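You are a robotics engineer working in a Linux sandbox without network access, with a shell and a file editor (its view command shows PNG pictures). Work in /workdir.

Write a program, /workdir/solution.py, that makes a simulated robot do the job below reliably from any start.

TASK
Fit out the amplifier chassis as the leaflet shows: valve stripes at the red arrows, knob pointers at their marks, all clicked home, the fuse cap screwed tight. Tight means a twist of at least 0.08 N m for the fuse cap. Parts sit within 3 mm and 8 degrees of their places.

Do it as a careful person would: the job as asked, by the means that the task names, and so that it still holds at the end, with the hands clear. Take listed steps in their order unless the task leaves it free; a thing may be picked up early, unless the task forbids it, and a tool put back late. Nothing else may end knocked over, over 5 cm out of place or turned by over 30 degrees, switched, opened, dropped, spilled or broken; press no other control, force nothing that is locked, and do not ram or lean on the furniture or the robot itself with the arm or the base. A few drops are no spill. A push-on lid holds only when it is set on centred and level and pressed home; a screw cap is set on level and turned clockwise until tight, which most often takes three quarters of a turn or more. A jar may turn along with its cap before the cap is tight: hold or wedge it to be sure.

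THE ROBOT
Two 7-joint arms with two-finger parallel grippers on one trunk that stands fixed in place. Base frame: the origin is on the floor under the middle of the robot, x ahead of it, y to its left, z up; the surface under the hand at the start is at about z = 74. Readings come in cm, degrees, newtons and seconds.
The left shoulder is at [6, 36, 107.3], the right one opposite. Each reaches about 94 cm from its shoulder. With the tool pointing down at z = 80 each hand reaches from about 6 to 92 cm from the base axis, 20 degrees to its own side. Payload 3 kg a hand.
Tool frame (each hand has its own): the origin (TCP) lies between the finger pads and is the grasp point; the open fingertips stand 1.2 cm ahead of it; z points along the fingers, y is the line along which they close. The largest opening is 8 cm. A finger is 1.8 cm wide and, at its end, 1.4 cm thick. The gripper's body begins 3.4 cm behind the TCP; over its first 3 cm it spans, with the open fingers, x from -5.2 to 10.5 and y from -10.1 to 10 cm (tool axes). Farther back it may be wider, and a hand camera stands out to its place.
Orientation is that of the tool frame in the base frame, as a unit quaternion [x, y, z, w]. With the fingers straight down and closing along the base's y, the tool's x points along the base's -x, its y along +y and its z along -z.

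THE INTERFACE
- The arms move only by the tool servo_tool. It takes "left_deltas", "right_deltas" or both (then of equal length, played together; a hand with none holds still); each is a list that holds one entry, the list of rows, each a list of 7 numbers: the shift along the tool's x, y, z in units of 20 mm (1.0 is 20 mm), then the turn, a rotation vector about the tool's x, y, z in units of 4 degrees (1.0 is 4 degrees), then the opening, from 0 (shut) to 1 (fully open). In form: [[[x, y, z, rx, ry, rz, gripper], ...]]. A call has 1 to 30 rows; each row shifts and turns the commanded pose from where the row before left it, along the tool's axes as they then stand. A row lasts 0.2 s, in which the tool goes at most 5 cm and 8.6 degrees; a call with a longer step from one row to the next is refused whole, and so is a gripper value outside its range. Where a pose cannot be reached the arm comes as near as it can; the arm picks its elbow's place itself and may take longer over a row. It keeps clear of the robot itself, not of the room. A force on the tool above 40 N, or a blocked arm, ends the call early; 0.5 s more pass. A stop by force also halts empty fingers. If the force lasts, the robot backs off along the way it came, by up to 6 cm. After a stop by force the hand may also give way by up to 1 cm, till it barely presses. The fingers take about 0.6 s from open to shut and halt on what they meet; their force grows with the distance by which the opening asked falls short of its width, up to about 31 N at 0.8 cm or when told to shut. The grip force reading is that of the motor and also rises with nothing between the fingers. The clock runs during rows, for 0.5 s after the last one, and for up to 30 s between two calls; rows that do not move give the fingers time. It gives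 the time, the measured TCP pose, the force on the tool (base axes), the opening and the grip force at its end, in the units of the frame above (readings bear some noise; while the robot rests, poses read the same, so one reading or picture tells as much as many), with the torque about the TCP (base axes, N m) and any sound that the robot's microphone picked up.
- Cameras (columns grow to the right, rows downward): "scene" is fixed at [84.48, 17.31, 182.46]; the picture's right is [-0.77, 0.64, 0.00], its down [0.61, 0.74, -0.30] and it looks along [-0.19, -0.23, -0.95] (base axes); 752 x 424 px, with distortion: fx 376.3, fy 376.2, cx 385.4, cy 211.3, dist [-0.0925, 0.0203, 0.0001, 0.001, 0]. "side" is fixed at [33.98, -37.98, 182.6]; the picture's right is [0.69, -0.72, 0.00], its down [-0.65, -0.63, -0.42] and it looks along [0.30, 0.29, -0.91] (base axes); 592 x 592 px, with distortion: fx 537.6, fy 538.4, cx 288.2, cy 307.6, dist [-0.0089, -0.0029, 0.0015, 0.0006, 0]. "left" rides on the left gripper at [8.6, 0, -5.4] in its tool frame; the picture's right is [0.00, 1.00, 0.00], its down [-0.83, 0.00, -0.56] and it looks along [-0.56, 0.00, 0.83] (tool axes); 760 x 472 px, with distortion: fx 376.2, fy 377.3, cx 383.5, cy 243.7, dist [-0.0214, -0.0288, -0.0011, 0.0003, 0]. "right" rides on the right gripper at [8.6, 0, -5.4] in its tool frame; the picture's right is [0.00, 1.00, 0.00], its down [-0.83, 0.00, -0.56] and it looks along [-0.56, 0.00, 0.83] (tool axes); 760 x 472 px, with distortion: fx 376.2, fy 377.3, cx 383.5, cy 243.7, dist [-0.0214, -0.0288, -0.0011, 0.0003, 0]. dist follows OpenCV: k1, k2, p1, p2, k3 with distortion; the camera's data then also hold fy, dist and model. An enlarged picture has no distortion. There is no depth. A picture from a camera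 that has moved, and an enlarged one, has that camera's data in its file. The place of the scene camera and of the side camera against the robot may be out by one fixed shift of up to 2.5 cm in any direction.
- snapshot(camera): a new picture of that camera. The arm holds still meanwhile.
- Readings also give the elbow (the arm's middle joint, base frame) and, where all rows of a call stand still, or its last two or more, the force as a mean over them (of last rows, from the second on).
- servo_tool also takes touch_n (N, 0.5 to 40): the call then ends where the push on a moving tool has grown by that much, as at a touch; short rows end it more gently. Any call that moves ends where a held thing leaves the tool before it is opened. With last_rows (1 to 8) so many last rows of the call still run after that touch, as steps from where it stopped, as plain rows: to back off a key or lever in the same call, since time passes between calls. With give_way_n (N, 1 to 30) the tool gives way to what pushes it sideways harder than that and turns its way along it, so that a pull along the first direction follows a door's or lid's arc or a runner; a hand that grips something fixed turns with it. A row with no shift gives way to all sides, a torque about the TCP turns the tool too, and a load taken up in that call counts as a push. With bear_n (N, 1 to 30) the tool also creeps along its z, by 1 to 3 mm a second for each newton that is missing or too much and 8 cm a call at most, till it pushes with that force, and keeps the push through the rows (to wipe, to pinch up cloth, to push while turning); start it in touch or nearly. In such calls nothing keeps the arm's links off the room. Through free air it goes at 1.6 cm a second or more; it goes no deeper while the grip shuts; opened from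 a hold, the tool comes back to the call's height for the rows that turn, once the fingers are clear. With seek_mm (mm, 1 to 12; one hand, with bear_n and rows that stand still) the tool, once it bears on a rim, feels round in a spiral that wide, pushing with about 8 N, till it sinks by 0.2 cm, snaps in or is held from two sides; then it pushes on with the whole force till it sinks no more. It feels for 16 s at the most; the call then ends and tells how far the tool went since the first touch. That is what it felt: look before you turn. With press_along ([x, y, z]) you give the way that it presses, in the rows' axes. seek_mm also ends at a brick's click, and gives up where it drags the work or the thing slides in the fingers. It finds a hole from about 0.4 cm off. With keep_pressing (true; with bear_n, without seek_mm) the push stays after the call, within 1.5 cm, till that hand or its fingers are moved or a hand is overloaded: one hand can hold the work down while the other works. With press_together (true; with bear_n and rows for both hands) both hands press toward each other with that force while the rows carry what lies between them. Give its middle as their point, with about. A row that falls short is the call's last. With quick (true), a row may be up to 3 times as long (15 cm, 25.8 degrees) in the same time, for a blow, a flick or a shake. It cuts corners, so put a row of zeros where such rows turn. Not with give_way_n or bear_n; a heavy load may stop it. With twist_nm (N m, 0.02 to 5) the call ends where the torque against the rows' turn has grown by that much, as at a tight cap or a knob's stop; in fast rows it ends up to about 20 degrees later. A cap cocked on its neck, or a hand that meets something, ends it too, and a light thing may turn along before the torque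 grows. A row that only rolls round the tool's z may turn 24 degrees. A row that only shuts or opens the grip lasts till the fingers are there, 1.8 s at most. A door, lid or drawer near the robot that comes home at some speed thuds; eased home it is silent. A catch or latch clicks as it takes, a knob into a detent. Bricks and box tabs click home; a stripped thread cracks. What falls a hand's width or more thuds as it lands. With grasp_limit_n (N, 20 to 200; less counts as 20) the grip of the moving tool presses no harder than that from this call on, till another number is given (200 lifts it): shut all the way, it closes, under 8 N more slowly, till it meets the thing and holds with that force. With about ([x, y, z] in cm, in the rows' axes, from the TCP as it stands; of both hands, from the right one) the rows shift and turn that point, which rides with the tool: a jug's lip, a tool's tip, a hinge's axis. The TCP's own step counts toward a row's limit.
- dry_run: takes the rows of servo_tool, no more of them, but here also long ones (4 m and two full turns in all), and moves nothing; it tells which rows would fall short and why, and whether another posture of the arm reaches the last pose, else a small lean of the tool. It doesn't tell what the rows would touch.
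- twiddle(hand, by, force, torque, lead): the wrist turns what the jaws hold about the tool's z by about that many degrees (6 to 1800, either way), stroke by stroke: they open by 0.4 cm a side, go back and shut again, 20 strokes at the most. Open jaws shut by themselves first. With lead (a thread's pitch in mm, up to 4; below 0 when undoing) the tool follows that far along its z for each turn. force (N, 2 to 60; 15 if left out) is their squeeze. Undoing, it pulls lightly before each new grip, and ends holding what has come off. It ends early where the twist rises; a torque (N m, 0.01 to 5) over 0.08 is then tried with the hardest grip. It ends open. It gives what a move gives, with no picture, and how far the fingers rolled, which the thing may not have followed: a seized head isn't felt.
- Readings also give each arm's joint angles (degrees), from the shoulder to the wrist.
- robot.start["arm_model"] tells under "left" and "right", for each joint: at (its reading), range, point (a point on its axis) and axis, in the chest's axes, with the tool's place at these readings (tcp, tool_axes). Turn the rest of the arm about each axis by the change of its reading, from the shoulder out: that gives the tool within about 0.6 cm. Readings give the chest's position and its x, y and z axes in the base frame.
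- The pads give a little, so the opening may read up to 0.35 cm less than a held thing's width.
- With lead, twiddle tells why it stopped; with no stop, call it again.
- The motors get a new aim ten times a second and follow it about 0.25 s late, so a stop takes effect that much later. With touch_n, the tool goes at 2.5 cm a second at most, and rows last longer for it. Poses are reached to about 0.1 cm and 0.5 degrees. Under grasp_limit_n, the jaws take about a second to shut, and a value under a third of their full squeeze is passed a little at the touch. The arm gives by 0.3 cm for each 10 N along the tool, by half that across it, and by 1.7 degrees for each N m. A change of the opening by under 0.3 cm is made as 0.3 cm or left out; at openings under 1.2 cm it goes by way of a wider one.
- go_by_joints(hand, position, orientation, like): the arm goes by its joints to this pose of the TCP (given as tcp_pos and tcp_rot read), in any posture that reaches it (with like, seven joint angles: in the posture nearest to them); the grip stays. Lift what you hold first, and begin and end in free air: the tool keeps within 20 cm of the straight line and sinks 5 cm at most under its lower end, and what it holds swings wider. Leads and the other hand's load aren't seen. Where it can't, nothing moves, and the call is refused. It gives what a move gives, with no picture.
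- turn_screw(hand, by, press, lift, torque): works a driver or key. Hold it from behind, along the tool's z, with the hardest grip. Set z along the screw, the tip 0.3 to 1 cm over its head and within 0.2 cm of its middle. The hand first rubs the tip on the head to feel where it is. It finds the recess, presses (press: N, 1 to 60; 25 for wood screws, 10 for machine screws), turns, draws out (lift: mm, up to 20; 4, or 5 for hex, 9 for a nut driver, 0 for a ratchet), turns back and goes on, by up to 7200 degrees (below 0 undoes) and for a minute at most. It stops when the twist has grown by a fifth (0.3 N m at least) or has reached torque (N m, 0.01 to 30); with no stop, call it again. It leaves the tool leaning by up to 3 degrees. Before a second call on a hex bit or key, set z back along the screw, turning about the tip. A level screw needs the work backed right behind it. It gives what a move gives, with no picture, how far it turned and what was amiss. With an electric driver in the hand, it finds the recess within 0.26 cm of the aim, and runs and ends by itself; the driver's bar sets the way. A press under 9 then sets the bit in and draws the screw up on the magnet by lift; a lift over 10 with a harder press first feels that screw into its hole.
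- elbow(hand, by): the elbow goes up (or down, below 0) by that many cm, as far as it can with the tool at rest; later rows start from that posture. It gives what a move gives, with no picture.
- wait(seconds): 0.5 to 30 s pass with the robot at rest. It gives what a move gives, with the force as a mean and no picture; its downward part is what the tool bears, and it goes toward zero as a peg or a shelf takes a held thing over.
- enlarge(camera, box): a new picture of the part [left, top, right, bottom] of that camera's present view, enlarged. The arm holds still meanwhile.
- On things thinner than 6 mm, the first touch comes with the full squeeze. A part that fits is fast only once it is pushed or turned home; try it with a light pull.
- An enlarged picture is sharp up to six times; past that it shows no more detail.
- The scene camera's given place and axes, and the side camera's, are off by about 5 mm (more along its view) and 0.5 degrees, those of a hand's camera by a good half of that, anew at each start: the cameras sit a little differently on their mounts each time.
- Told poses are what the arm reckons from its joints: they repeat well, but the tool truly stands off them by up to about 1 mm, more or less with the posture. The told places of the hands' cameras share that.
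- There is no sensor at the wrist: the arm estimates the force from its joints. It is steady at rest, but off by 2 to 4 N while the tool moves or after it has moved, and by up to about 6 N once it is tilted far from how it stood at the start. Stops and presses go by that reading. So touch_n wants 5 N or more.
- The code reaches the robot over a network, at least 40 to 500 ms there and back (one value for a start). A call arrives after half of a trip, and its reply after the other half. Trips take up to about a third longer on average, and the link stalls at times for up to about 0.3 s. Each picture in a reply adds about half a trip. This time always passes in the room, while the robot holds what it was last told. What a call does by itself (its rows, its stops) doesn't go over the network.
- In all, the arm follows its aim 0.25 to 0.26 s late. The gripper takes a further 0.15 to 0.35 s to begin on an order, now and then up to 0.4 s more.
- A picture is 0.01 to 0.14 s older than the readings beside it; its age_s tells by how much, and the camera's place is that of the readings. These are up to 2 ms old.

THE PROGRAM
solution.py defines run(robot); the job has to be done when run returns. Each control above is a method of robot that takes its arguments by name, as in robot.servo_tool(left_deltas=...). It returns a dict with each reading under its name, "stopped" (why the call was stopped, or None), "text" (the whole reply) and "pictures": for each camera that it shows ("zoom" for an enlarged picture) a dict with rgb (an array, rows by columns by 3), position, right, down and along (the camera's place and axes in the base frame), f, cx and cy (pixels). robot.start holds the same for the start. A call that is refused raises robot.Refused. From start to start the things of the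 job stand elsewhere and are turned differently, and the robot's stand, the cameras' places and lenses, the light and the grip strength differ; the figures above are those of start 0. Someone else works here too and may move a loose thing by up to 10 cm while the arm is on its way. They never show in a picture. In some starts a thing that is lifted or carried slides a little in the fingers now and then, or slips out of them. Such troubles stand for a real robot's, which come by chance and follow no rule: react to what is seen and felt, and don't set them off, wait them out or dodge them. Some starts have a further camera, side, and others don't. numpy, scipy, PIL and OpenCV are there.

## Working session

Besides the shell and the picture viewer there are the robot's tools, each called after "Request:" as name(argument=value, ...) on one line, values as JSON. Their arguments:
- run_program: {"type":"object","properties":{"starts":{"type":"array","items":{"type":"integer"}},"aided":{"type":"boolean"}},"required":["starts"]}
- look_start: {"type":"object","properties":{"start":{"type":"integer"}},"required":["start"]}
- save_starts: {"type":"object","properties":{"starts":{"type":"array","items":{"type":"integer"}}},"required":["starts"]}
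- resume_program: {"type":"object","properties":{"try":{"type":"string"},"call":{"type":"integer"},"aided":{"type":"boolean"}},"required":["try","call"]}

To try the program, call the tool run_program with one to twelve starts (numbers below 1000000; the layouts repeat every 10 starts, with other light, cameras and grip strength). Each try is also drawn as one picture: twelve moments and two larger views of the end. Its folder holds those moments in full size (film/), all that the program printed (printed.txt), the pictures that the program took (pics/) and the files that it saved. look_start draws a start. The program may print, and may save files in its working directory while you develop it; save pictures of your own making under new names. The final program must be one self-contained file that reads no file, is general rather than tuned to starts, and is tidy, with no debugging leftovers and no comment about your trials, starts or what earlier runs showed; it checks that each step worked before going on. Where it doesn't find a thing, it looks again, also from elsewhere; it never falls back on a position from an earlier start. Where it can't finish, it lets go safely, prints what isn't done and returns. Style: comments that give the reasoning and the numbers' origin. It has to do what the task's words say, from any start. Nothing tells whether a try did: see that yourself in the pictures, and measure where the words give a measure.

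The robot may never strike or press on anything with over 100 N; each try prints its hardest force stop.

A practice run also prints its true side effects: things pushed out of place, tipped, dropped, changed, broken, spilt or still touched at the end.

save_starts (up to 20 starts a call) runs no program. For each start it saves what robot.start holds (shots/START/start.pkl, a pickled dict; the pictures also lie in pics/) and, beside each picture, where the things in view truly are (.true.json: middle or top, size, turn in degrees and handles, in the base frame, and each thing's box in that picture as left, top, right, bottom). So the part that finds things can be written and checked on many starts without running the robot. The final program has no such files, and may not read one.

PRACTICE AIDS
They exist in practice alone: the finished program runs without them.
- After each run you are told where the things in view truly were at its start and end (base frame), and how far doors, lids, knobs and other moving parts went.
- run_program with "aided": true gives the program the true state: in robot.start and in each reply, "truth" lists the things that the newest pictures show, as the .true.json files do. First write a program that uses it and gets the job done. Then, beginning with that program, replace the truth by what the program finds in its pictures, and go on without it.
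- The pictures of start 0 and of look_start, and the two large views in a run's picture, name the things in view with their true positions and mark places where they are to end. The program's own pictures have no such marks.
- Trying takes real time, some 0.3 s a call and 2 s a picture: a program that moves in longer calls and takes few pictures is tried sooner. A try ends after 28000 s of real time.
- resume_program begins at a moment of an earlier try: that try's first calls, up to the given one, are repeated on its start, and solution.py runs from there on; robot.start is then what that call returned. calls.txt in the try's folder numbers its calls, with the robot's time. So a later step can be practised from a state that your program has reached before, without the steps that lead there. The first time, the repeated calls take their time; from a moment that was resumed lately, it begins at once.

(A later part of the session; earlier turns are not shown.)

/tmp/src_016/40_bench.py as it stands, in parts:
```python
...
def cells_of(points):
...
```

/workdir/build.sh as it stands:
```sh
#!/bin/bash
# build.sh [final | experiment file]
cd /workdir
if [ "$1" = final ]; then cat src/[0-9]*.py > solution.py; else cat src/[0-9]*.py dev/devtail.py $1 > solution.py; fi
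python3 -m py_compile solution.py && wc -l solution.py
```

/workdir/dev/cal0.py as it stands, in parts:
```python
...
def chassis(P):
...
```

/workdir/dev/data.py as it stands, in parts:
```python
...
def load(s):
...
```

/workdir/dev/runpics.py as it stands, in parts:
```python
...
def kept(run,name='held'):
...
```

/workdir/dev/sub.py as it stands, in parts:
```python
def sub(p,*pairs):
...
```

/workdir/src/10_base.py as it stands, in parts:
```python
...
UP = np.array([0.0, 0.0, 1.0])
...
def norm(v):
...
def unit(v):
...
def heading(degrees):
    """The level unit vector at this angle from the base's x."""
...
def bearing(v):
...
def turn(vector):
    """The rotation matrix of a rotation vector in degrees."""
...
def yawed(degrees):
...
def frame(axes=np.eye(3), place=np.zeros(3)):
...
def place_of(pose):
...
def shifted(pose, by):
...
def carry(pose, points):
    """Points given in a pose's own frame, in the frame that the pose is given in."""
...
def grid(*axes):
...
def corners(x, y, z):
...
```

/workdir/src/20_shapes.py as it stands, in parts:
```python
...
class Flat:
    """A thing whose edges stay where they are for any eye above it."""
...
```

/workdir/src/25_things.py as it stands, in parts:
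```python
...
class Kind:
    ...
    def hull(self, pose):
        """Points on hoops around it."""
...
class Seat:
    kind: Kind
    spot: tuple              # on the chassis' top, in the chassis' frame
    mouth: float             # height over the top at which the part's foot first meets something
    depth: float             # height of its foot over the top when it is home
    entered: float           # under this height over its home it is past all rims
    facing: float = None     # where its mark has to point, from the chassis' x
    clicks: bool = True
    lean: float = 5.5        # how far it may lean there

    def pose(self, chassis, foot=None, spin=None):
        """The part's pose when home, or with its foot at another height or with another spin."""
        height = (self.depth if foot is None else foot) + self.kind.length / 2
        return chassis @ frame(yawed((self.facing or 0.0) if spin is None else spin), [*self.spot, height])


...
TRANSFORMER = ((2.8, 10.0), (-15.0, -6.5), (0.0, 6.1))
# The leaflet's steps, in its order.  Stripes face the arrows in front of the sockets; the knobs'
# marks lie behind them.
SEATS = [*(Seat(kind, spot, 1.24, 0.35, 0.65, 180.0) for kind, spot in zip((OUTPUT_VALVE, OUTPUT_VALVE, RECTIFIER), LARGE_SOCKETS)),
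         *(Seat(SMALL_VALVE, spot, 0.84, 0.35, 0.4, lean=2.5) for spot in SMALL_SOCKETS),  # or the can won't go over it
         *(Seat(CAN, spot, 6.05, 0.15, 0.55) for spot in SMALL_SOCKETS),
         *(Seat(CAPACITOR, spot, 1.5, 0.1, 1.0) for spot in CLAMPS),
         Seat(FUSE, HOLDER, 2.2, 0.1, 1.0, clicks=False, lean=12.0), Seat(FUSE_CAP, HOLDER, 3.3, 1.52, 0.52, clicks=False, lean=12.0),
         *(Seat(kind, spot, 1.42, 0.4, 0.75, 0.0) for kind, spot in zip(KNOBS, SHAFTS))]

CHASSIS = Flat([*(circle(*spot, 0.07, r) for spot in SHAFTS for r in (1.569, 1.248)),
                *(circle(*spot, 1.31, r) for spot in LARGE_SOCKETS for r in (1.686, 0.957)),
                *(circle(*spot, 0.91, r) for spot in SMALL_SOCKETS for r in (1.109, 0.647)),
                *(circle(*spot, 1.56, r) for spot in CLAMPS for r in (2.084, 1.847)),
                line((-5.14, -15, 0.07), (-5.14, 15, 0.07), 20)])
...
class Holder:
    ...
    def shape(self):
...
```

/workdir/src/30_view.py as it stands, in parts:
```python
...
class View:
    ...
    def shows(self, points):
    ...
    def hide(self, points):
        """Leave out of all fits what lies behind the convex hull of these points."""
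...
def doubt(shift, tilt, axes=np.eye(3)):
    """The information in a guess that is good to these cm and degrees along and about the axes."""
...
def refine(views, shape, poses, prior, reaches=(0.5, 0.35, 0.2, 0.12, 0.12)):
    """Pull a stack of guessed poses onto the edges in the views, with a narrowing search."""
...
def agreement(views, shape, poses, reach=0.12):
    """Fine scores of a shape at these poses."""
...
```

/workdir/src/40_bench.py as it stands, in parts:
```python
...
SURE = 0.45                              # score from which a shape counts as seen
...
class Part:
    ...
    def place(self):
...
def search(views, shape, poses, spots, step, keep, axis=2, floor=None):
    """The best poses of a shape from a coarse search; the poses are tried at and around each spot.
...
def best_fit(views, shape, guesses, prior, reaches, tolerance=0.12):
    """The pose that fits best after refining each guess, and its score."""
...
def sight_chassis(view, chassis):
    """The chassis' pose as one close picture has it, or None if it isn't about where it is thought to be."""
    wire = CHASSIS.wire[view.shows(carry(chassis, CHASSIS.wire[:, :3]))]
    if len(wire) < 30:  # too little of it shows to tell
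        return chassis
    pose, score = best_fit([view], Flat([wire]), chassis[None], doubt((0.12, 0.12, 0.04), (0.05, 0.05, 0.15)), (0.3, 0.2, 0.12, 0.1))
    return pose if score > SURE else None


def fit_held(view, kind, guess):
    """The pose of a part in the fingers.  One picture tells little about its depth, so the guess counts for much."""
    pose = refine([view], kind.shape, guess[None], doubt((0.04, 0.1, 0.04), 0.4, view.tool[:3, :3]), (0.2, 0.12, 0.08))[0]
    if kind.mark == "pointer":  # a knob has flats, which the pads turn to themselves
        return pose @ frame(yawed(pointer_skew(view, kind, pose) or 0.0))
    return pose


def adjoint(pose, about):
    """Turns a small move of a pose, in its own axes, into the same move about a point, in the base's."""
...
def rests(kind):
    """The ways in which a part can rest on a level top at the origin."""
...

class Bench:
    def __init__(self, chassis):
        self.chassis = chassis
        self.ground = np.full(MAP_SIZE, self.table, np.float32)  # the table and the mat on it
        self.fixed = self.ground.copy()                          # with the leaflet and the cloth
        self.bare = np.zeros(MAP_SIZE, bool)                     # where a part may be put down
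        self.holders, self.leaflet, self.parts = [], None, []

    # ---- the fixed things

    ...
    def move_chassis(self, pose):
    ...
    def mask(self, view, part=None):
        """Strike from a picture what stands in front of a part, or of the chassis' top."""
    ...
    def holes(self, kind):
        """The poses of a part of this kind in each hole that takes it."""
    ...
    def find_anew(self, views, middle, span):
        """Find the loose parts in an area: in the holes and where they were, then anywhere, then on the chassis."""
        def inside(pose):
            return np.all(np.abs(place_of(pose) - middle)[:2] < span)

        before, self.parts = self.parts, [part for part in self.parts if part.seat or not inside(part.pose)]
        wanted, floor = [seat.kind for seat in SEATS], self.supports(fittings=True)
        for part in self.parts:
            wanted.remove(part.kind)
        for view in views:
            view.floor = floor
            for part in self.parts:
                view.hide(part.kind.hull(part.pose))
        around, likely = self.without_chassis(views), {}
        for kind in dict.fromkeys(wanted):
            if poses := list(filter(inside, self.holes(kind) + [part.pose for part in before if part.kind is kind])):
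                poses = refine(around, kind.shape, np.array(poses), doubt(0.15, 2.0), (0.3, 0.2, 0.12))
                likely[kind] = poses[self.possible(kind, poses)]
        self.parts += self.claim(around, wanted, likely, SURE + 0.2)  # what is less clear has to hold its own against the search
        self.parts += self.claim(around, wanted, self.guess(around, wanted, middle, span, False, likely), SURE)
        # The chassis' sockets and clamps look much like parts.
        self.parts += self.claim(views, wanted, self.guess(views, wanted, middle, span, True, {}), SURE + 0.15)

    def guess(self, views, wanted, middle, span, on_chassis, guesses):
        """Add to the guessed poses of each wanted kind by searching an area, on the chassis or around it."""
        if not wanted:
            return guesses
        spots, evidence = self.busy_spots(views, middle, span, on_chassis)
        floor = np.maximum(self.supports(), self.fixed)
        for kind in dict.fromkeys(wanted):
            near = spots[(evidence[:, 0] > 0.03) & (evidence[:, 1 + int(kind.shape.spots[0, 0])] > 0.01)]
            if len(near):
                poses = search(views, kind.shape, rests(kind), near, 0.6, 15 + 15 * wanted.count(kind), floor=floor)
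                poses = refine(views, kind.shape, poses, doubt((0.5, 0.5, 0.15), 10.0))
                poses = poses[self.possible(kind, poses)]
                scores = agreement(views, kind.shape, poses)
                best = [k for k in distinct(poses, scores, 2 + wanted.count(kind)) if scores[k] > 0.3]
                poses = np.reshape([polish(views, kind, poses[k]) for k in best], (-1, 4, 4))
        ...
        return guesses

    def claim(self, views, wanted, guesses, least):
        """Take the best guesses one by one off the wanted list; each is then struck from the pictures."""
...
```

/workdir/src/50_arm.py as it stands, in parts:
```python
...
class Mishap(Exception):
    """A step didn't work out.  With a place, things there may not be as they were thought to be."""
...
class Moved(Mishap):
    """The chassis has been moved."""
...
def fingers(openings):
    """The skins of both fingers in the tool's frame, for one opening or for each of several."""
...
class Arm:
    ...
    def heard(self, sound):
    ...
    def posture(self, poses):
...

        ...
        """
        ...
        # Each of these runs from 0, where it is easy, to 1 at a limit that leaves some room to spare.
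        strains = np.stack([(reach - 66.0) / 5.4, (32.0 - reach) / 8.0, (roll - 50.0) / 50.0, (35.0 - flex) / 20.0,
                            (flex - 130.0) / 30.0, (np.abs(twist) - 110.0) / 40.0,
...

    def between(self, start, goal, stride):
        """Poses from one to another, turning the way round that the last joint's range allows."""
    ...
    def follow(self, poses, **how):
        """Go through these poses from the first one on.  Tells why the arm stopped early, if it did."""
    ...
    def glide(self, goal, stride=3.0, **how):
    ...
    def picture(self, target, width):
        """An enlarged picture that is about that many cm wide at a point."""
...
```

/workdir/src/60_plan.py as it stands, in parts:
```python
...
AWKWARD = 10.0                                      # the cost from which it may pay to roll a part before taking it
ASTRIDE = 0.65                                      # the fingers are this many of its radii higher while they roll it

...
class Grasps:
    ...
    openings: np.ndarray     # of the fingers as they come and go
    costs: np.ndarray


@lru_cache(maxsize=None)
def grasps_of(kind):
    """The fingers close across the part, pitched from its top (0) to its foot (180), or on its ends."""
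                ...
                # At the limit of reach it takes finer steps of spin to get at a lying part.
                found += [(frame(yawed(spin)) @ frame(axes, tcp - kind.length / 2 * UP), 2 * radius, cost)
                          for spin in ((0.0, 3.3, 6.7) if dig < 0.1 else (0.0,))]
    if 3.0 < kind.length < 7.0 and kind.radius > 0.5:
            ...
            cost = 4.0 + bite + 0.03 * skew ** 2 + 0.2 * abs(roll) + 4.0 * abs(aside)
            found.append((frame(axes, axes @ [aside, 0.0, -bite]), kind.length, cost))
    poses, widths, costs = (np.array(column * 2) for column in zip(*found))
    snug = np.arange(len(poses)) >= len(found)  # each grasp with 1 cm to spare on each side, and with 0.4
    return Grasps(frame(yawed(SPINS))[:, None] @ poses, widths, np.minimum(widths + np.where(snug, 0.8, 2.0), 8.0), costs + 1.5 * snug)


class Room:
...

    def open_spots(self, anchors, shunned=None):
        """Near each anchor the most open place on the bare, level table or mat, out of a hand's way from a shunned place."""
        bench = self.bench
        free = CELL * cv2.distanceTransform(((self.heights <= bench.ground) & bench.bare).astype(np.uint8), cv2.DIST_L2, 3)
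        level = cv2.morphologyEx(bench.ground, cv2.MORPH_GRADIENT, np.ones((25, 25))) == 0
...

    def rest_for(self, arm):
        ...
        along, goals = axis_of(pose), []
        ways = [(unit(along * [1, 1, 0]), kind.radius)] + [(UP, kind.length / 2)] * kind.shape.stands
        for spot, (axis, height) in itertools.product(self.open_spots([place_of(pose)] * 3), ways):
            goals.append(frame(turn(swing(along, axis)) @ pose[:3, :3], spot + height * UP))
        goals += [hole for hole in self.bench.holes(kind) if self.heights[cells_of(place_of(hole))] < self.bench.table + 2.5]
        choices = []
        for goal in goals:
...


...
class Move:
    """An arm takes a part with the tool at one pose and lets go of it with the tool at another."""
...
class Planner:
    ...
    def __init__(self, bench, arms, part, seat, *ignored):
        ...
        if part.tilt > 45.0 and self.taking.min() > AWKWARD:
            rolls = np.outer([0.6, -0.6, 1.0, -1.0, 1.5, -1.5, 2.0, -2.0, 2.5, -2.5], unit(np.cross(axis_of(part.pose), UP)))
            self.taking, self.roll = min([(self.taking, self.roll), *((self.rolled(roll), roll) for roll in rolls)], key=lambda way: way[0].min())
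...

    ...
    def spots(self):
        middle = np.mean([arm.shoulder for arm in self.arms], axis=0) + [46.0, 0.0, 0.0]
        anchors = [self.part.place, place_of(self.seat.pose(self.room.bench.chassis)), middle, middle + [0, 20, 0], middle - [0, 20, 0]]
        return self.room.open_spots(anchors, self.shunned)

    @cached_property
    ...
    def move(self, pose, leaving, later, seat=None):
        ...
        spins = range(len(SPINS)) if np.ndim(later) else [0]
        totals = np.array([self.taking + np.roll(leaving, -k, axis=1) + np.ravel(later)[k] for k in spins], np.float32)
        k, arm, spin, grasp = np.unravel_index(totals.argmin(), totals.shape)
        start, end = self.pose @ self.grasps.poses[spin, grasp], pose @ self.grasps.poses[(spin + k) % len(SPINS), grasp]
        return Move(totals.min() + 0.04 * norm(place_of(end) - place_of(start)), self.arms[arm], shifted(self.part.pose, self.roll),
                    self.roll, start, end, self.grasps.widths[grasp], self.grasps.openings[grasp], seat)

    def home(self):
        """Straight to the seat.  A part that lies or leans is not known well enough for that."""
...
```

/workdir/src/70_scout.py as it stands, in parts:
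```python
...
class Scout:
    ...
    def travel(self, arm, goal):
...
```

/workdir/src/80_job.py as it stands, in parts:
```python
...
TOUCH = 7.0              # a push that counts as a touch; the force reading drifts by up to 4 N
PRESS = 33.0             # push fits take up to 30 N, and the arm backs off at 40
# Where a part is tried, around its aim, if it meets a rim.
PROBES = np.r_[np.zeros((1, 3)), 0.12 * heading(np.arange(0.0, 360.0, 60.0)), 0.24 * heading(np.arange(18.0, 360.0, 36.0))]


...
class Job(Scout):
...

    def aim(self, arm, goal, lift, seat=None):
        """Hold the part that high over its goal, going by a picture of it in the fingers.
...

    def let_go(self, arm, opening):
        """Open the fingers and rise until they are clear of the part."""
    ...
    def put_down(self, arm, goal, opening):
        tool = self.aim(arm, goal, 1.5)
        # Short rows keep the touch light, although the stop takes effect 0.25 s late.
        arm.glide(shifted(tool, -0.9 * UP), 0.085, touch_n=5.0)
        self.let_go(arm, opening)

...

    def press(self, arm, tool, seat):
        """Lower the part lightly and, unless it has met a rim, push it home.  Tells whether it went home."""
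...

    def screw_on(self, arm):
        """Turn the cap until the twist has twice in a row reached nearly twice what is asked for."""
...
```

View /workdir/pics/a.png

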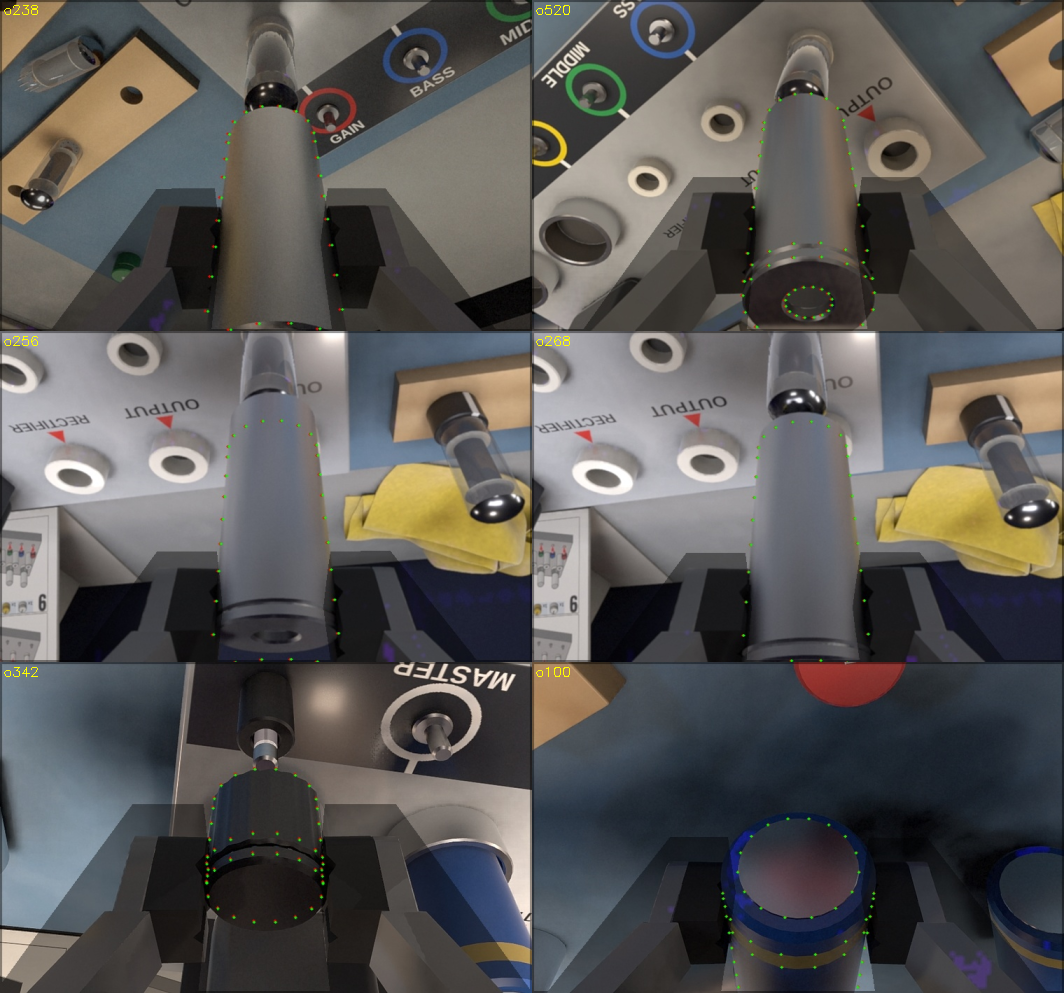

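```bash
cd /workdir && export OMP_NUM_THREADS=1 && cat > dev/h2.py <<'EOF'
exec(open('/workdir/dev/runpics.py').read())
np.set_printoptions(precision=2,suppress=True,linewidth=200)
def sight2(view, chassis):
    wire = CHASSIS.wire[view.shows(carry(chassis, CHASSIS.wire[:, :3]))]
    if len(wire) < 30: return chassis,0
    starts = shifted(chassis, grid([0.0, -0.35, 0.35], [0.0, -0.35, 0.35], [0.0]))
    return best_fit([view], Flat([wire]), starts, doubt((0.3, 0.3, 0.04), (0.05, 0.05, 0.3)), (0.3, 0.2, 0.12, 0.1, 0.1))
rng=np.random.default_rng(0)
for run in sys.argv[1:]:
  E=[]
  for i,(d,v,kind) in enumerate(kept(run)):
    t=[t for t in d['truth'] if 'chassis' in t['name']]
    if not t or i%3: continue
    t=t[0]; ch=frame(yawed(t['yaw']+90),np.array(t['centre'])+[0.03,0.03,-0.73])
    if np.abs(place_of(d['guess'])-place_of(ch))[1]>16 or np.abs(place_of(d['guess'])-place_of(ch))[0]>10: continue
    v.hide(kind.hull(d['guess'])); v.hide(carry(ch,corners(*TRANSFORMER)))
    A=[];B=[];S=[]
    for k in range(5):
        st=shifted(ch,np.r_[rng.uniform(-0.4,0.4,2),0]); a=sight_chassis(v,st); b,s=sight2(v,st)
        at=lambda p: carry(p@np.linalg.inv(ch),[place_of(d['guess'])])[0]-place_of(d['guess'])
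        A.append(at(a) if a is not None else np.full(3,np.nan)); B.append(at(b)); S.append(s)
    A,B=np.array(A),np.array(B); n=int(v.shows(carry(ch, CHASSIS.wire[:, :3])).sum())
    E.append(f"{d['n']} n{n} old {np.nanstd(A[:,:2],0).max():.2f}/{np.isnan(A[:,0]).sum()} new {B[:,:2].std(0).max():.2f} {B.mean(0)[:2]} s{min(S):.2f}")
  print(run,*E[:9],sep='\n   ')
EOF
python3 dev/h2.py 018_start10 018_start12 018_start13 018_start14 018_start15 2>&1 | grep -v Warn
```

```text
  var = nanvar(a, axis=axis, dtype=dtype, out=out, ddof=ddof,
018_start10
   100 n158 old 0.26/0 new 0.04 [-0.03 -0.02] s0.88
   117 n158 old 0.16/0 new 0.00 [-0.04 -0.01] s0.88
   136 n162 old 0.23/0 new 0.04 [-0.05 -0.01] s0.88
   155 n163 old 0.16/0 new 0.06 [-0.1   0.01] s0.88
   174 n162 old 0.13/0 new 0.08 [-0.1   0.04] s0.88
   192 n164 old 0.15/0 new 0.00 [-0.03 -0.05] s0.88
   209 n164 old 0.16/0 new 0.00 [-0.02 -0.04] s0.88
   246 n110 old 0.17/0 new 0.07 [-0.04  0.01] s0.73
   267 n109 old 0.17/0 new 0.00 [-0.06 -0.06] s0.73
018_start12
   139 n48 old 0.28/0 new 0.00 [-0.03 -0.08] s0.79
   156 n44 old 0.22/0 new 0.05 [-0.   -0.06] s0.79
   291 n80 old 0.15/0 new 0.00 [ 0.14 -0.09] s0.74
   308 n83 old 0.22/0 new 0.02 [-0.   -0.08] s0.78
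   324 n83 old 0.21/0 new 0.00 [ 0.05 -0.05] s0.80
   340 n68 old 0.11/0 new 0.00 [ 0.06 -0.04] s0.82
   358 n77 old 0.20/0 new 0.00 [ 0.07 -0.05] s0.83
   376 n57 old 0.17/0 new 0.05 [ 0.08 -0.04] s0.79
   394 n58 old 0.23/0 new 0.07 [ 0.12 -0.06] s0.83
018_start13
   139 n114 old 0.17/0 new 0.05 [-0.06  0.11] s0.87
   154 n114 old 0.14/0 new 0.01 [-0.03  0.02] s0.88
   166 n106 old 0.20/0 new 0.07 [-0.03 -0.01] s0.86
   181 n120 old 0.20/0 new 0.00 [-0.06  0.01] s0.86
   196 n118 old 0.19/0 new 0.06 [-0.01  0.05] s0.86
   210 n114 old 0.20/0 new 0.02 [-0.04  0.04] s0.87
   226 n118 old 0.10/0 new 0.04 [-0.03  0.03] s0.86
   268 n81 old 0.21/0 new 0.00 [0.16 0.07] s0.88
   280 n75 old 0.17/0 new 0.01 [0.13 0.05] s0.88
018_start14
   96 n141 old 0.18/3 new 0.05 [-0.12  0.17] s0.84
   117 n141 old 0.10/0 new 0.06 [-0.1   0.14] s0.84
   135 n139 old 0.13/0 new 0.05 [-0.08  0.19] s0.83
   154 n140 old 0.26/1 new 0.05 [-0.09  0.16] s0.84
   171 n137 old 0.17/1 new 0.05 [-0.09  0.18] s0.84
   189 n137 old 0.01/3 new 0.08 [-0.08  0.22] s0.84
   208 n137 old 0.24/1 new 0.05 [-0.07  0.18] s0.85
   264 n125 old 0.01/3 new 0.07 [-0.34  0.14] s0.80
   278 n136 old 0.00/3 new 0.01 [-0.34  0.05] s0.80
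018_start15
   98 n58 old 0.11/0 new 0.01 [-0.1  -0.04] s0.84
   115 n54 old 0.15/0 new 0.00 [-0.13 -0.08] s0.84
   132 n55 old 0.19/0 new 0.00 [-0.08  0.01] s0.84
   149 n58 old 0.22/0 new 0.04 [-0.09 -0.  ] s0.85
   166 n57 old 0.22/0 new 0.03 [-0.06 -0.08] s0.84
   184 n65 old 0.17/0 new 0.00 [-0.07 -0.06] s0.85
   203 n44 old 0.24/1 new 0.00 [-0.11 -0.02] s0.87
   221 n58 old 0.19/0 new 0.09 [-0.07 -0.07] s0.83
   237 n56 old 0.20/0 new 0.01 [-0.1   0.02] s0.83
```

```bash
cd /workdir && export OMP_NUM_THREADS=1 && python3 - <<'EOF'
s=open('dev/h2.py').read()
s=s.replace("grid([0.0, -0.35, 0.35], [0.0, -0.35, 0.35], [0.0])","grid(*[np.linspace(-0.5, 0.5, 6)] * 2, [0.0])").replace("(0.3, 0.2, 0.12, 0.1, 0.1))","(0.2, 0.15, 0.12, 0.12, 0.1, 0.1), 0.08)").replace("*E[:9]","*E[:5]")
open('dev/h2.py','w').write(s)
EOF
time python3 dev/h2.py 018_start10 018_start12 018_start13 018_start14 018_start15 2>&1 | grep -v Warn
```

```text
  var = nanvar(a, axis=axis, dtype=dtype, out=out, ddof=ddof,
018_start10
   100 n158 old 0.26/0 new 0.07 [-0.08 -0.02] s0.87
   117 n158 old 0.16/0 new 0.00 [-0.04 -0.01] s0.88
   136 n162 old 0.23/0 new 0.00 [-0.06 -0.03] s0.87
   155 n163 old 0.16/0 new 0.00 [-0.05 -0.  ] s0.88
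   174 n162 old 0.13/0 new 0.00 [-0.03 -0.03] s0.87
018_start12
   139 n48 old 0.28/0 new 0.00 [-0.02 -0.08] s0.79
   156 n44 old 0.22/0 new 0.00 [-0.   -0.03] s0.79
   291 n80 old 0.15/0 new 0.00 [ 0.13 -0.09] s0.74
   308 n83 old 0.22/0 new 0.02 [-0.02 -0.08] s0.77
   324 n83 old 0.21/0 new 0.00 [ 0.05 -0.05] s0.78
018_start13
   139 n114 old 0.17/0 new 0.05 [-0.    0.08] s0.86
   154 n114 old 0.14/0 new 0.04 [-0.04 -0.02] s0.87
   166 n106 old 0.20/0 new 0.02 [-0.06  0.02] s0.86
   181 n120 old 0.20/0 new 0.01 [-0.06  0.01] s0.86
   196 n118 old 0.19/0 new 0.00 [-0.04  0.04] s0.86
018_start14
   96 n141 old 0.18/3 new 0.00 [-0.09  0.19] s0.84
   117 n141 old 0.10/0 new 0.03 [-0.09  0.17] s0.84
   135 n139 old 0.13/0 new 0.02 [-0.08  0.18] s0.82
   154 n140 old 0.26/1 new 0.02 [-0.08  0.16] s0.83
   171 n137 old 0.17/1 new 0.00 [-0.06  0.19] s0.84
018_start15
   98 n58 old 0.11/0 new 0.00 [-0.1  -0.04] s0.83
   115 n54 old 0.15/0 new 0.00 [-0.13 -0.08] s0.84
   132 n55 old 0.19/0 new 0.05 [-0.11  0.03] s0.83
   149 n58 old 0.22/0 new 0.01 [-0.09  0.01] s0.84
   166 n57 old 0.22/0 new 0.04 [-0.04 -0.09] s0.85
real	0m32.370s
user	0m31.957s
sys	0m0.630s
```

```bash
cd /workdir && export OMP_NUM_THREADS=1 && cat dev/sub.py && cat > /tmp/e1.py <<'EOF'
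exec(open('dev/sub.py').read())
sub('src/25_things.py',
 ('''    entered: float           # under this height over its home it is past all rims
''','''    entered: float           # a light push leaves it under this height over its home only if it is past all rims
'''),
 ('''# marks lie behind them.
''','''# marks lie behind them.  The heights were felt with the parts; a valve's pins bind as high up as
# its socket's rim, so that only the firm push tells whether they have entered.
'''),
 ("1.24, 0.35, 0.65, 180.0)","1.24, 0.35, 1.3, 180.0)"),
 ("0.84, 0.35, 0.4, lean=2.5)","0.84, 0.35, 1.0, lean=2.5)"),
 ("6.05, 0.15, 0.55)","6.05, 0.15, 0.45)"),
 ("1.5, 0.1, 1.0) for","1.5, 0.1, 1.28) for"),
 ("2.2, 0.1, 1.0, clicks","2.2, 0.1, 0.8, clicks"),
 ("3.3, 1.52, 0.52, clicks","3.3, 1.52, 0.55, clicks"),
 ("1.42, 0.4, 0.75, 0.0)","1.42, 0.4, 0.5, 0.0)"))
sub('src/40_bench.py',
 ('''    pose, score = best_fit([view], Flat([wire]), chassis[None], doubt((0.12, 0.12, 0.04), (0.05, 0.05, 0.15)), (0.3, 0.2, 0.12, 0.1))
''','''    # Its rings come in pairs 0.3 cm apart, so the fit has to begin within half of that.
    starts = shifted(chassis, grid(*[np.linspace(-0.5, 0.5, 6)] * 2, [0.0]))
    pose, score = best_fit([view], Flat([wire]), starts, doubt((0.3, 0.3, 0.04), (0.05, 0.05, 0.3)), (0.2, 0.15, 0.12, 0.12, 0.1, 0.1), 0.08)
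'''),
 ('''    """The pose of a part in the fingers.  One picture tells little about its depth, so the guess counts for much."""
    pose = refine([view], kind.shape, guess[None], doubt((0.04, 0.1, 0.04), 0.4, view.tool[:3, :3]), (0.2, 0.12, 0.08))[0]
''','''    """The pose of a part in the fingers.

    One picture tells little about its depth, so the guess counts for much; but it may have slid down or been pushed up.
    """
    slides = np.r_[0.0, np.linspace(-0.9, 1.8, 10)]
    poses = refine([view], kind.shape, shifted(guess, np.outer(slides, -UP)), doubt((0.04, 0.1, 0.04), 0.4, view.tool[:3, :3]), (0.2, 0.12, 0.08))
    pose = poses[np.argmax(agreement([view], kind.shape, poses) + 0.12 * (slides == 0.0))]
'''),
 ('''class Bench:
''','''def leans(kind):
    """The ways in which a part can lean on something with its foot near the origin, as it may after a fall."""
    axes = turn(np.concatenate([tilt * heading(np.arange(0.0, 360.0, 24.0)) for tilt in (25.0, 45.0, 65.0)]))
    return frame(axes, np.outer(kind.length / 2 * axes[:, 2, 2] + 0.3 * kind.radius, UP))


class Bench:
'''),
 ('''then anywhere, then on the chassis."""''','''then anywhere at rest, then leaning."""'''),
 ('''        self.parts += self.claim(around, wanted, self.guess(around, wanted, middle, span, False, likely), SURE)
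        # The chassis' sockets and clamps look much like parts.
        self.parts += self.claim(views, wanted, self.guess(views, wanted, middle, span, True, {}), SURE + 0.15)

    def guess(self, views, wanted, middle, span, on_chassis, guesses):
''','''        for ways, least in ((rests, SURE), (leans, SURE + 0.05)):
            self.parts += self.claim(around, wanted, self.guess(around, wanted, ways, middle, span, False, likely), least)
            # The chassis' sockets and clamps look much like parts.
            self.parts += self.claim(views, wanted, self.guess(views, wanted, ways, middle, span, True, {}), least + 0.15)

    def guess(self, views, wanted, ways, middle, span, on_chassis, guesses):
'''),
 ("search(views, kind.shape, rests(kind), near,","search(views, kind.shape, ways(kind), near,"))
sub('src/50_arm.py',("(reach - 66.0) / 5.4","(reach - 66.0) / 5.8"))
sub('src/60_plan.py',
 ('''    costs: np.ndarray


@lru''','''    costs: np.ndarray
    risks: np.ndarray        # costs for each cm that the part is carried


@lru'''),
 ("2 * radius, cost)\n","2 * radius, cost, 0.04 + max(0.3 - dig, 0.0))\n"),
 ("kind.length, cost))\n    poses, widths, costs =","kind.length, cost, 0.04))\n    poses, widths, costs, risks ="),
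 ("costs + 1.5 * snug)","costs + 1.5 * snug, risks)"),
 ('''    def open_spots(self, anchors, shunned=None):
        """Near each anchor the most open place on the bare, level table or mat, out of a hand's way from a shunned place."""
        bench = self.bench
''','''    def open_spots(self, places, shunned=None):
        """Open spots on the bare, level table or mat: near these places, and where both arms reach well.

        They lie out of a hand's way from a shunned place.
        """
        bench, anchors = self.bench, [*places, *(EASY + [0.0, y, 0.0] for y in (0.0, 20.0, -20.0))]
'''),
 ('''        ways = [(unit(along * [1, 1, 0]), kind.radius)] + [(UP, kind.length / 2)] * kind.shape.stands
        for spot, (axis, height) in itertools.product(self.open_spots([place_of(pose)] * 3), ways):
''','''        ways = [(unit(along * [1, 1, 0] + 1e-6), kind.radius), (UP, kind.length / 2)] + [(-UP, kind.length / 2)] * kind.topsy
        for spot, (axis, height) in itertools.product(self.open_spots([place_of(pose)] * 2), ways):
'''),
 ('''        goals += [hole for hole in self.bench.holes(kind) if self.heights[cells_of(place_of(hole))] < self.bench.table + 2.5]
''',''),
 ('''            rolls = np.outer([0.6, -0.6, 1.0, -1.0, 1.5, -1.5, 2.0, -2.0, 2.5, -2.5], unit(''','''            rolls = np.outer(np.outer([1, -1], np.arange(0.6, 2.8, 0.3)), unit('''),
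 ('''        middle = np.mean([arm.shoulder for arm in self.arms], axis=0) + [46.0, 0.0, 0.0]
        anchors = [self.part.place, place_of(self.seat.pose(self.room.bench.chassis)), middle, middle + [0, 20, 0], middle - [0, 20, 0]]
        return self.room.open_spots(anchors, self.shunned)
''','''        return self.room.open_spots([self.part.place, place_of(self.seat.pose(self.room.bench.chassis))], self.shunned)
'''),
 ('''        totals = np.array([self.taking + np.roll(leaving, -k, axis=1) + np.ravel(later)[k] for k in spins], np.float32)
''','''        going = self.taking + self.grasps.risks * norm(place_of(pose) - self.part.place)
        totals = np.array([going + np.roll(leaving, -k, axis=1) + np.ravel(later)[k] for k in spins], np.float32)
'''),
 ("Move(totals.min() + 0.04 * norm(place_of(end) - place_of(start)), self.arms[arm]","Move(totals.min(), self.arms[arm]"),
 ('''ASTRIDE = 0.65 ''','''EASY = np.array([52.0, 0.0, 74.0])                  # a point that both hands reach in nearly any pose
ASTRIDE = 0.65 '''))
sub('src/80_job.py',
 ('''# Where a part is tried, around its aim, if it meets a rim.
PROBES = np.r_[np.zeros((1, 3)), 0.12 * heading(np.arange(0.0, 360.0, 60.0)), 0.24 * heading(np.arange(18.0, 360.0, 36.0))]
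''','''# Where a part is tried around its aim if it meets a rim: an even spiral out to 0.34 cm.  The
# seats take their parts from about 0.1 cm off, and the aim may be out by twice that.
PROBES = 0.06 * np.sqrt(np.arange(32.0))[:, None] * heading(137.5 * np.arange(32.0))
'''))
between('src/80_job.py','    def aim(self','    def let_go','''    def aim(self, arm, goal, lift):
        """Hold the part that high over its goal, and take a picture that tells how it sits in the fingers."""
        kind = arm.load.kind
        self.travel(arm, shifted(goal @ np.linalg.inv(arm.hold), lift * UP))
        view = arm.picture(place_of(arm.tool @ arm.hold) - 0.25 * kind.length * UP, kind.length + 12.0)
        arm.hold = np.linalg.inv(arm.tool) @ fit_held(view, kind, arm.tool @ arm.hold)
        return view

''')
sub('src/80_job.py',('''        tool = self.aim(arm, goal, 1.5)
        # Short rows keep the touch light, although the stop takes effect 0.25 s late.
        arm.glide(shifted(tool, -0.9 * UP), 0.085, touch_n=5.0)
''','''        self.aim(arm, goal, 1.8)
        # Short rows keep the touch light, although the stop takes effect 0.25 s late.
        arm.glide(shifted(goal @ np.linalg.inv(arm.hold), -0.9 * UP), 0.085, touch_n=5.0)
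'''))
between('src/80_job.py','    def press(self','    def screw_on','''    def sight(self, arm, seat, spin):
        """The tool's pose for a part at home.  With part and chassis in one picture, the errors of arm and camera drop out."""
        view = self.aim(arm, seat.pose(self.bench.chassis, spin=spin), seat.mouth - seat.depth + 1.3)
        self.bench.mask(view, arm.load)
        view.hide(arm.load.kind.hull(arm.tool @ arm.hold))
        if (chassis := sight_chassis(view, self.bench.chassis)) is None:
            raise Moved("the chassis isn't where it was")
        creep = (place_of(chassis) - place_of(self.bench.chassis)) * [1, 1, 0]  # the pushes shift it a little
        self.bench.move_chassis(shifted(self.bench.chassis, 0.6 * creep))
        return seat.pose(chassis, spin=spin) @ np.linalg.inv(arm.hold)

    def press(self, arm, tool, seat):
        """Lower the part lightly and, unless it has met a rim, push it home.  Tells whether it went home."""
        arm.glide(shifted(tool, -0.6 * UP), 0.11, touch_n=TOUCH)
        clicked, height = arm.heard("snap"), arm.tool[2, 3] - tool[2, 3]
        if height > seat.entered or not seat.clicks:
            return clicked or height <= seat.entered
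        # A push bends the arm up by 0.05 cm for each N, and outwards by a quarter of that.
        inward = unit((arm.shoulder - place_of(tool)) * [1, 1, 0])
        beyond = shifted(arm.tool, (1.7 + height) * (inward / 4.0 - UP))
        stopped = arm.glide(beyond, 0.11, touch_n=PRESS)
        clicked = clicked or arm.heard("snap")
        if not stopped:  # take the bend out again, or the hand would spring down as it opens
            arm.follow(arm.between(beyond, arm.tool, 0.5))
        return clicked

    def insert(self, arm, goal, seat):
        """Try the part at its aim and then around it.  It is lifted in between, as sliding on a rim would tilt it."""
        mouth, spin = seat.mouth - seat.depth, bearing((np.linalg.inv(self.bench.chassis) @ goal)[:3, 0])
        for number, probe in enumerate(PROBES):
            if number % 8 == 0:  # it may have slid in the fingers meanwhile
                tool = self.sight(arm, seat, spin)
            arm.glide(shifted(tool, probe + (mouth + 0.45) * UP), 0.5)
            if self.press(arm, shifted(tool, probe), seat):
                return
            arm.glide(frame(arm.tool[:3, :3], [*arm.tool[:2, 3], tool[2, 3] + mouth + 0.7]), 0.5)
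        raise Mishap(f"the {seat.kind.name} didn't go into its seat")

''')
EOF
python3 /tmp/e1.py && sed -i 's/^wrap_method(Job, .recover., _rec)/&\ndef dump_bench(b, name): pickle.dump((b.chassis, [(p.kind.name, p.pose) for p in b.parts], b.ground, b.fixed, b.bare, [(HOLDERS.index(h), p) for h, p in b.holders], b.leaflet), open(name, "wb"))\nwrap_method(Job, "recover", lambda job, m: isinstance(m, Stuck) and dump_bench(job.bench, f"world_{SPY.n}.pkl"))/' dev/devtail.py && python3 dev/p3.py 3 | grep -v "^   " && for s in 3 9 5 0; do python3 dev/plan_t.py $s; done
```

```text
def sub(p,*pairs):
    s=open('/workdir/'+p).read()
    for a,b in pairs:
        assert s.count(a)==1,(p,a,s.count(a))
        s=s.replace(a,b)
    open('/workdir/'+p,'w').write(s)
def between(p,a,b,new):
    s=open('/workdir/'+p).read(); assert s.count(a)==1,(a,s.count(a)); i=s.index(a); j=s.index(b,i) if b else len(s)
    open('/workdir/'+p,'w').write(s[:i]+new+s[j:])
[89.79 23.   76.36] 91.88090457327199 [(3.6, array([ 75.96, -40.09,  76.03])), (5.0, array([75.99, 28.85, 76.03])), (5.4, array([85.06, 28.85, 76.09]))]
89.5 23.078536084747647 [ 2.1   0.09 -0.  ] (np.float32(53.968456), array([ 0.34, -0.21, -0.92]), np.float64(3.5599999999999996))
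89.6 23.48854368710724 [ 1.8   0.08 -0.  ] (np.float32(64.995094), array([ 0.39,  0.05, -0.92]), np.float64(3.5599999999999996))
89.75 22.719965604868534 [ 1.8   0.08 -0.  ] (np.float32(53.618416), array([ 0.34, -0.21, -0.92]), np.float64(3.5599999999999996))
89.9 23.19095934442579 [ 1.5   0.07 -0.  ] (np.float32(64.764114), array([ 0.39,  0.05, -0.92]), np.float64(3.5599999999999996))
start 3 output v: l8/8(4) | output v: <small va[ 3.7 25.5]> l0/10E(39)_ l24/15R1.8s(55)_ r45/45(18) l8/8(5) | rectifie: l8/8(16) r15/15(5) | small va: l0/0(2) | small va: l7/8(3) | small va: l45/45(17) r8/8(3) | screenin: r15/15(9) | screenin: r15/15(5) | screenin: r0/10E(36)_ r45/45(15) r8/8(3) | filter c: r18/15(35)_ r45/45(18) r8/8(2) | filter c: l45/45(16) r8/8(3) | fuse: r7/8(6) | fuse cap: r0/0(5) | red knob: r7/8(6) | blue kno: l7/8s(9) | green kn: l7/8s(7) | yellow k: r7/8s(7) | white kn: l0/0s(13) 98
start 9 output v: l7/8(2) | output v: l15/15(5) | rectifie: l8/8(11) r0/0(2) | small va: l0/0(2) | small va: l7/8(2) | small va: l0/0(51)_ l45/45(20) r0/0(2) | screenin: r0/0(3) | screenin: r0/0(3) | screenin: r0/0(32)_ l45/45(16) r7/8(2) | filter c: r45/45(17) r7/8(4) | filter c: r30/60(28) r7/7(3) | fuse: r0/0(6) | fuse cap: r0/0(5) | red knob: r0/0(8) | blue kno: l15/15(17) l7/8s(6) | green kn: l7/8s(7) | yellow k: r0/0s(7) | white kn: l8/8s(17) 74
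start 5 output v: l0/0(1) | output v: l1/0(42)_ l37/52(18) l0/0(1) | rectifie: l0/0(2) | small va: l0/0(2) | small va: l7/8(2) | small va: l10/10E(50)_ r45/45(24) r8/8(3) | screenin: r8/8(12) l0/0(2) | screenin: r7/8(7) | screenin: r0/0(5) | filter c: r30/60(16) r7/8(3) | filter c: r1/10(29)_ r30/60(17) r0/0(2) | fuse: r0/0(5) | fuse cap: r0/0(5) | red knob: r15/15(10) | blue kno: l7/7s(10) | green kn: l7/7s(8) | yellow k: r15/15(17) r8/7s(7) | white kn: l7/8s(11) 75
start 0 output v: l0/0(1) | output v: l1/10(39)_ l45/45(15) l0/0(1) | rectifie: l0/0(2) | small va: l0/0(2) | small va: l7/7(3) | small va: l10/10E(44)_ l45/45(19) r0/0(2) | screenin: r0/0(3) | screenin: r0/0(32)_ r45/45(17) l8/7(3) | screenin: r10/0s(37)_ r45/45(17) r7/7(2) | filter c: r8/7(2) | filter c: r30/60(17) l0/0(3) | fuse: r7/8(6) | fuse cap: r0/0(6) | red knob: r15/15(7) | blue kno: r7/7s(9) | green kn: l7/7s(7) | yellow k: r23/23(17) l0/0s(6) | white kn: l12/37(23) r0/0s(10) 89
```

```bash
cd /workdir && sed -i 's/^ABORT = .*/ABORT = [1, 14, 4200]/' dev/devtail.py && ./build.sh; df -h /workdir | tail -1; du -sh runs
```

```text
2060 solution.py
/dev/vda        252G  3.8G   78G   5% /
2.1G	runs
```

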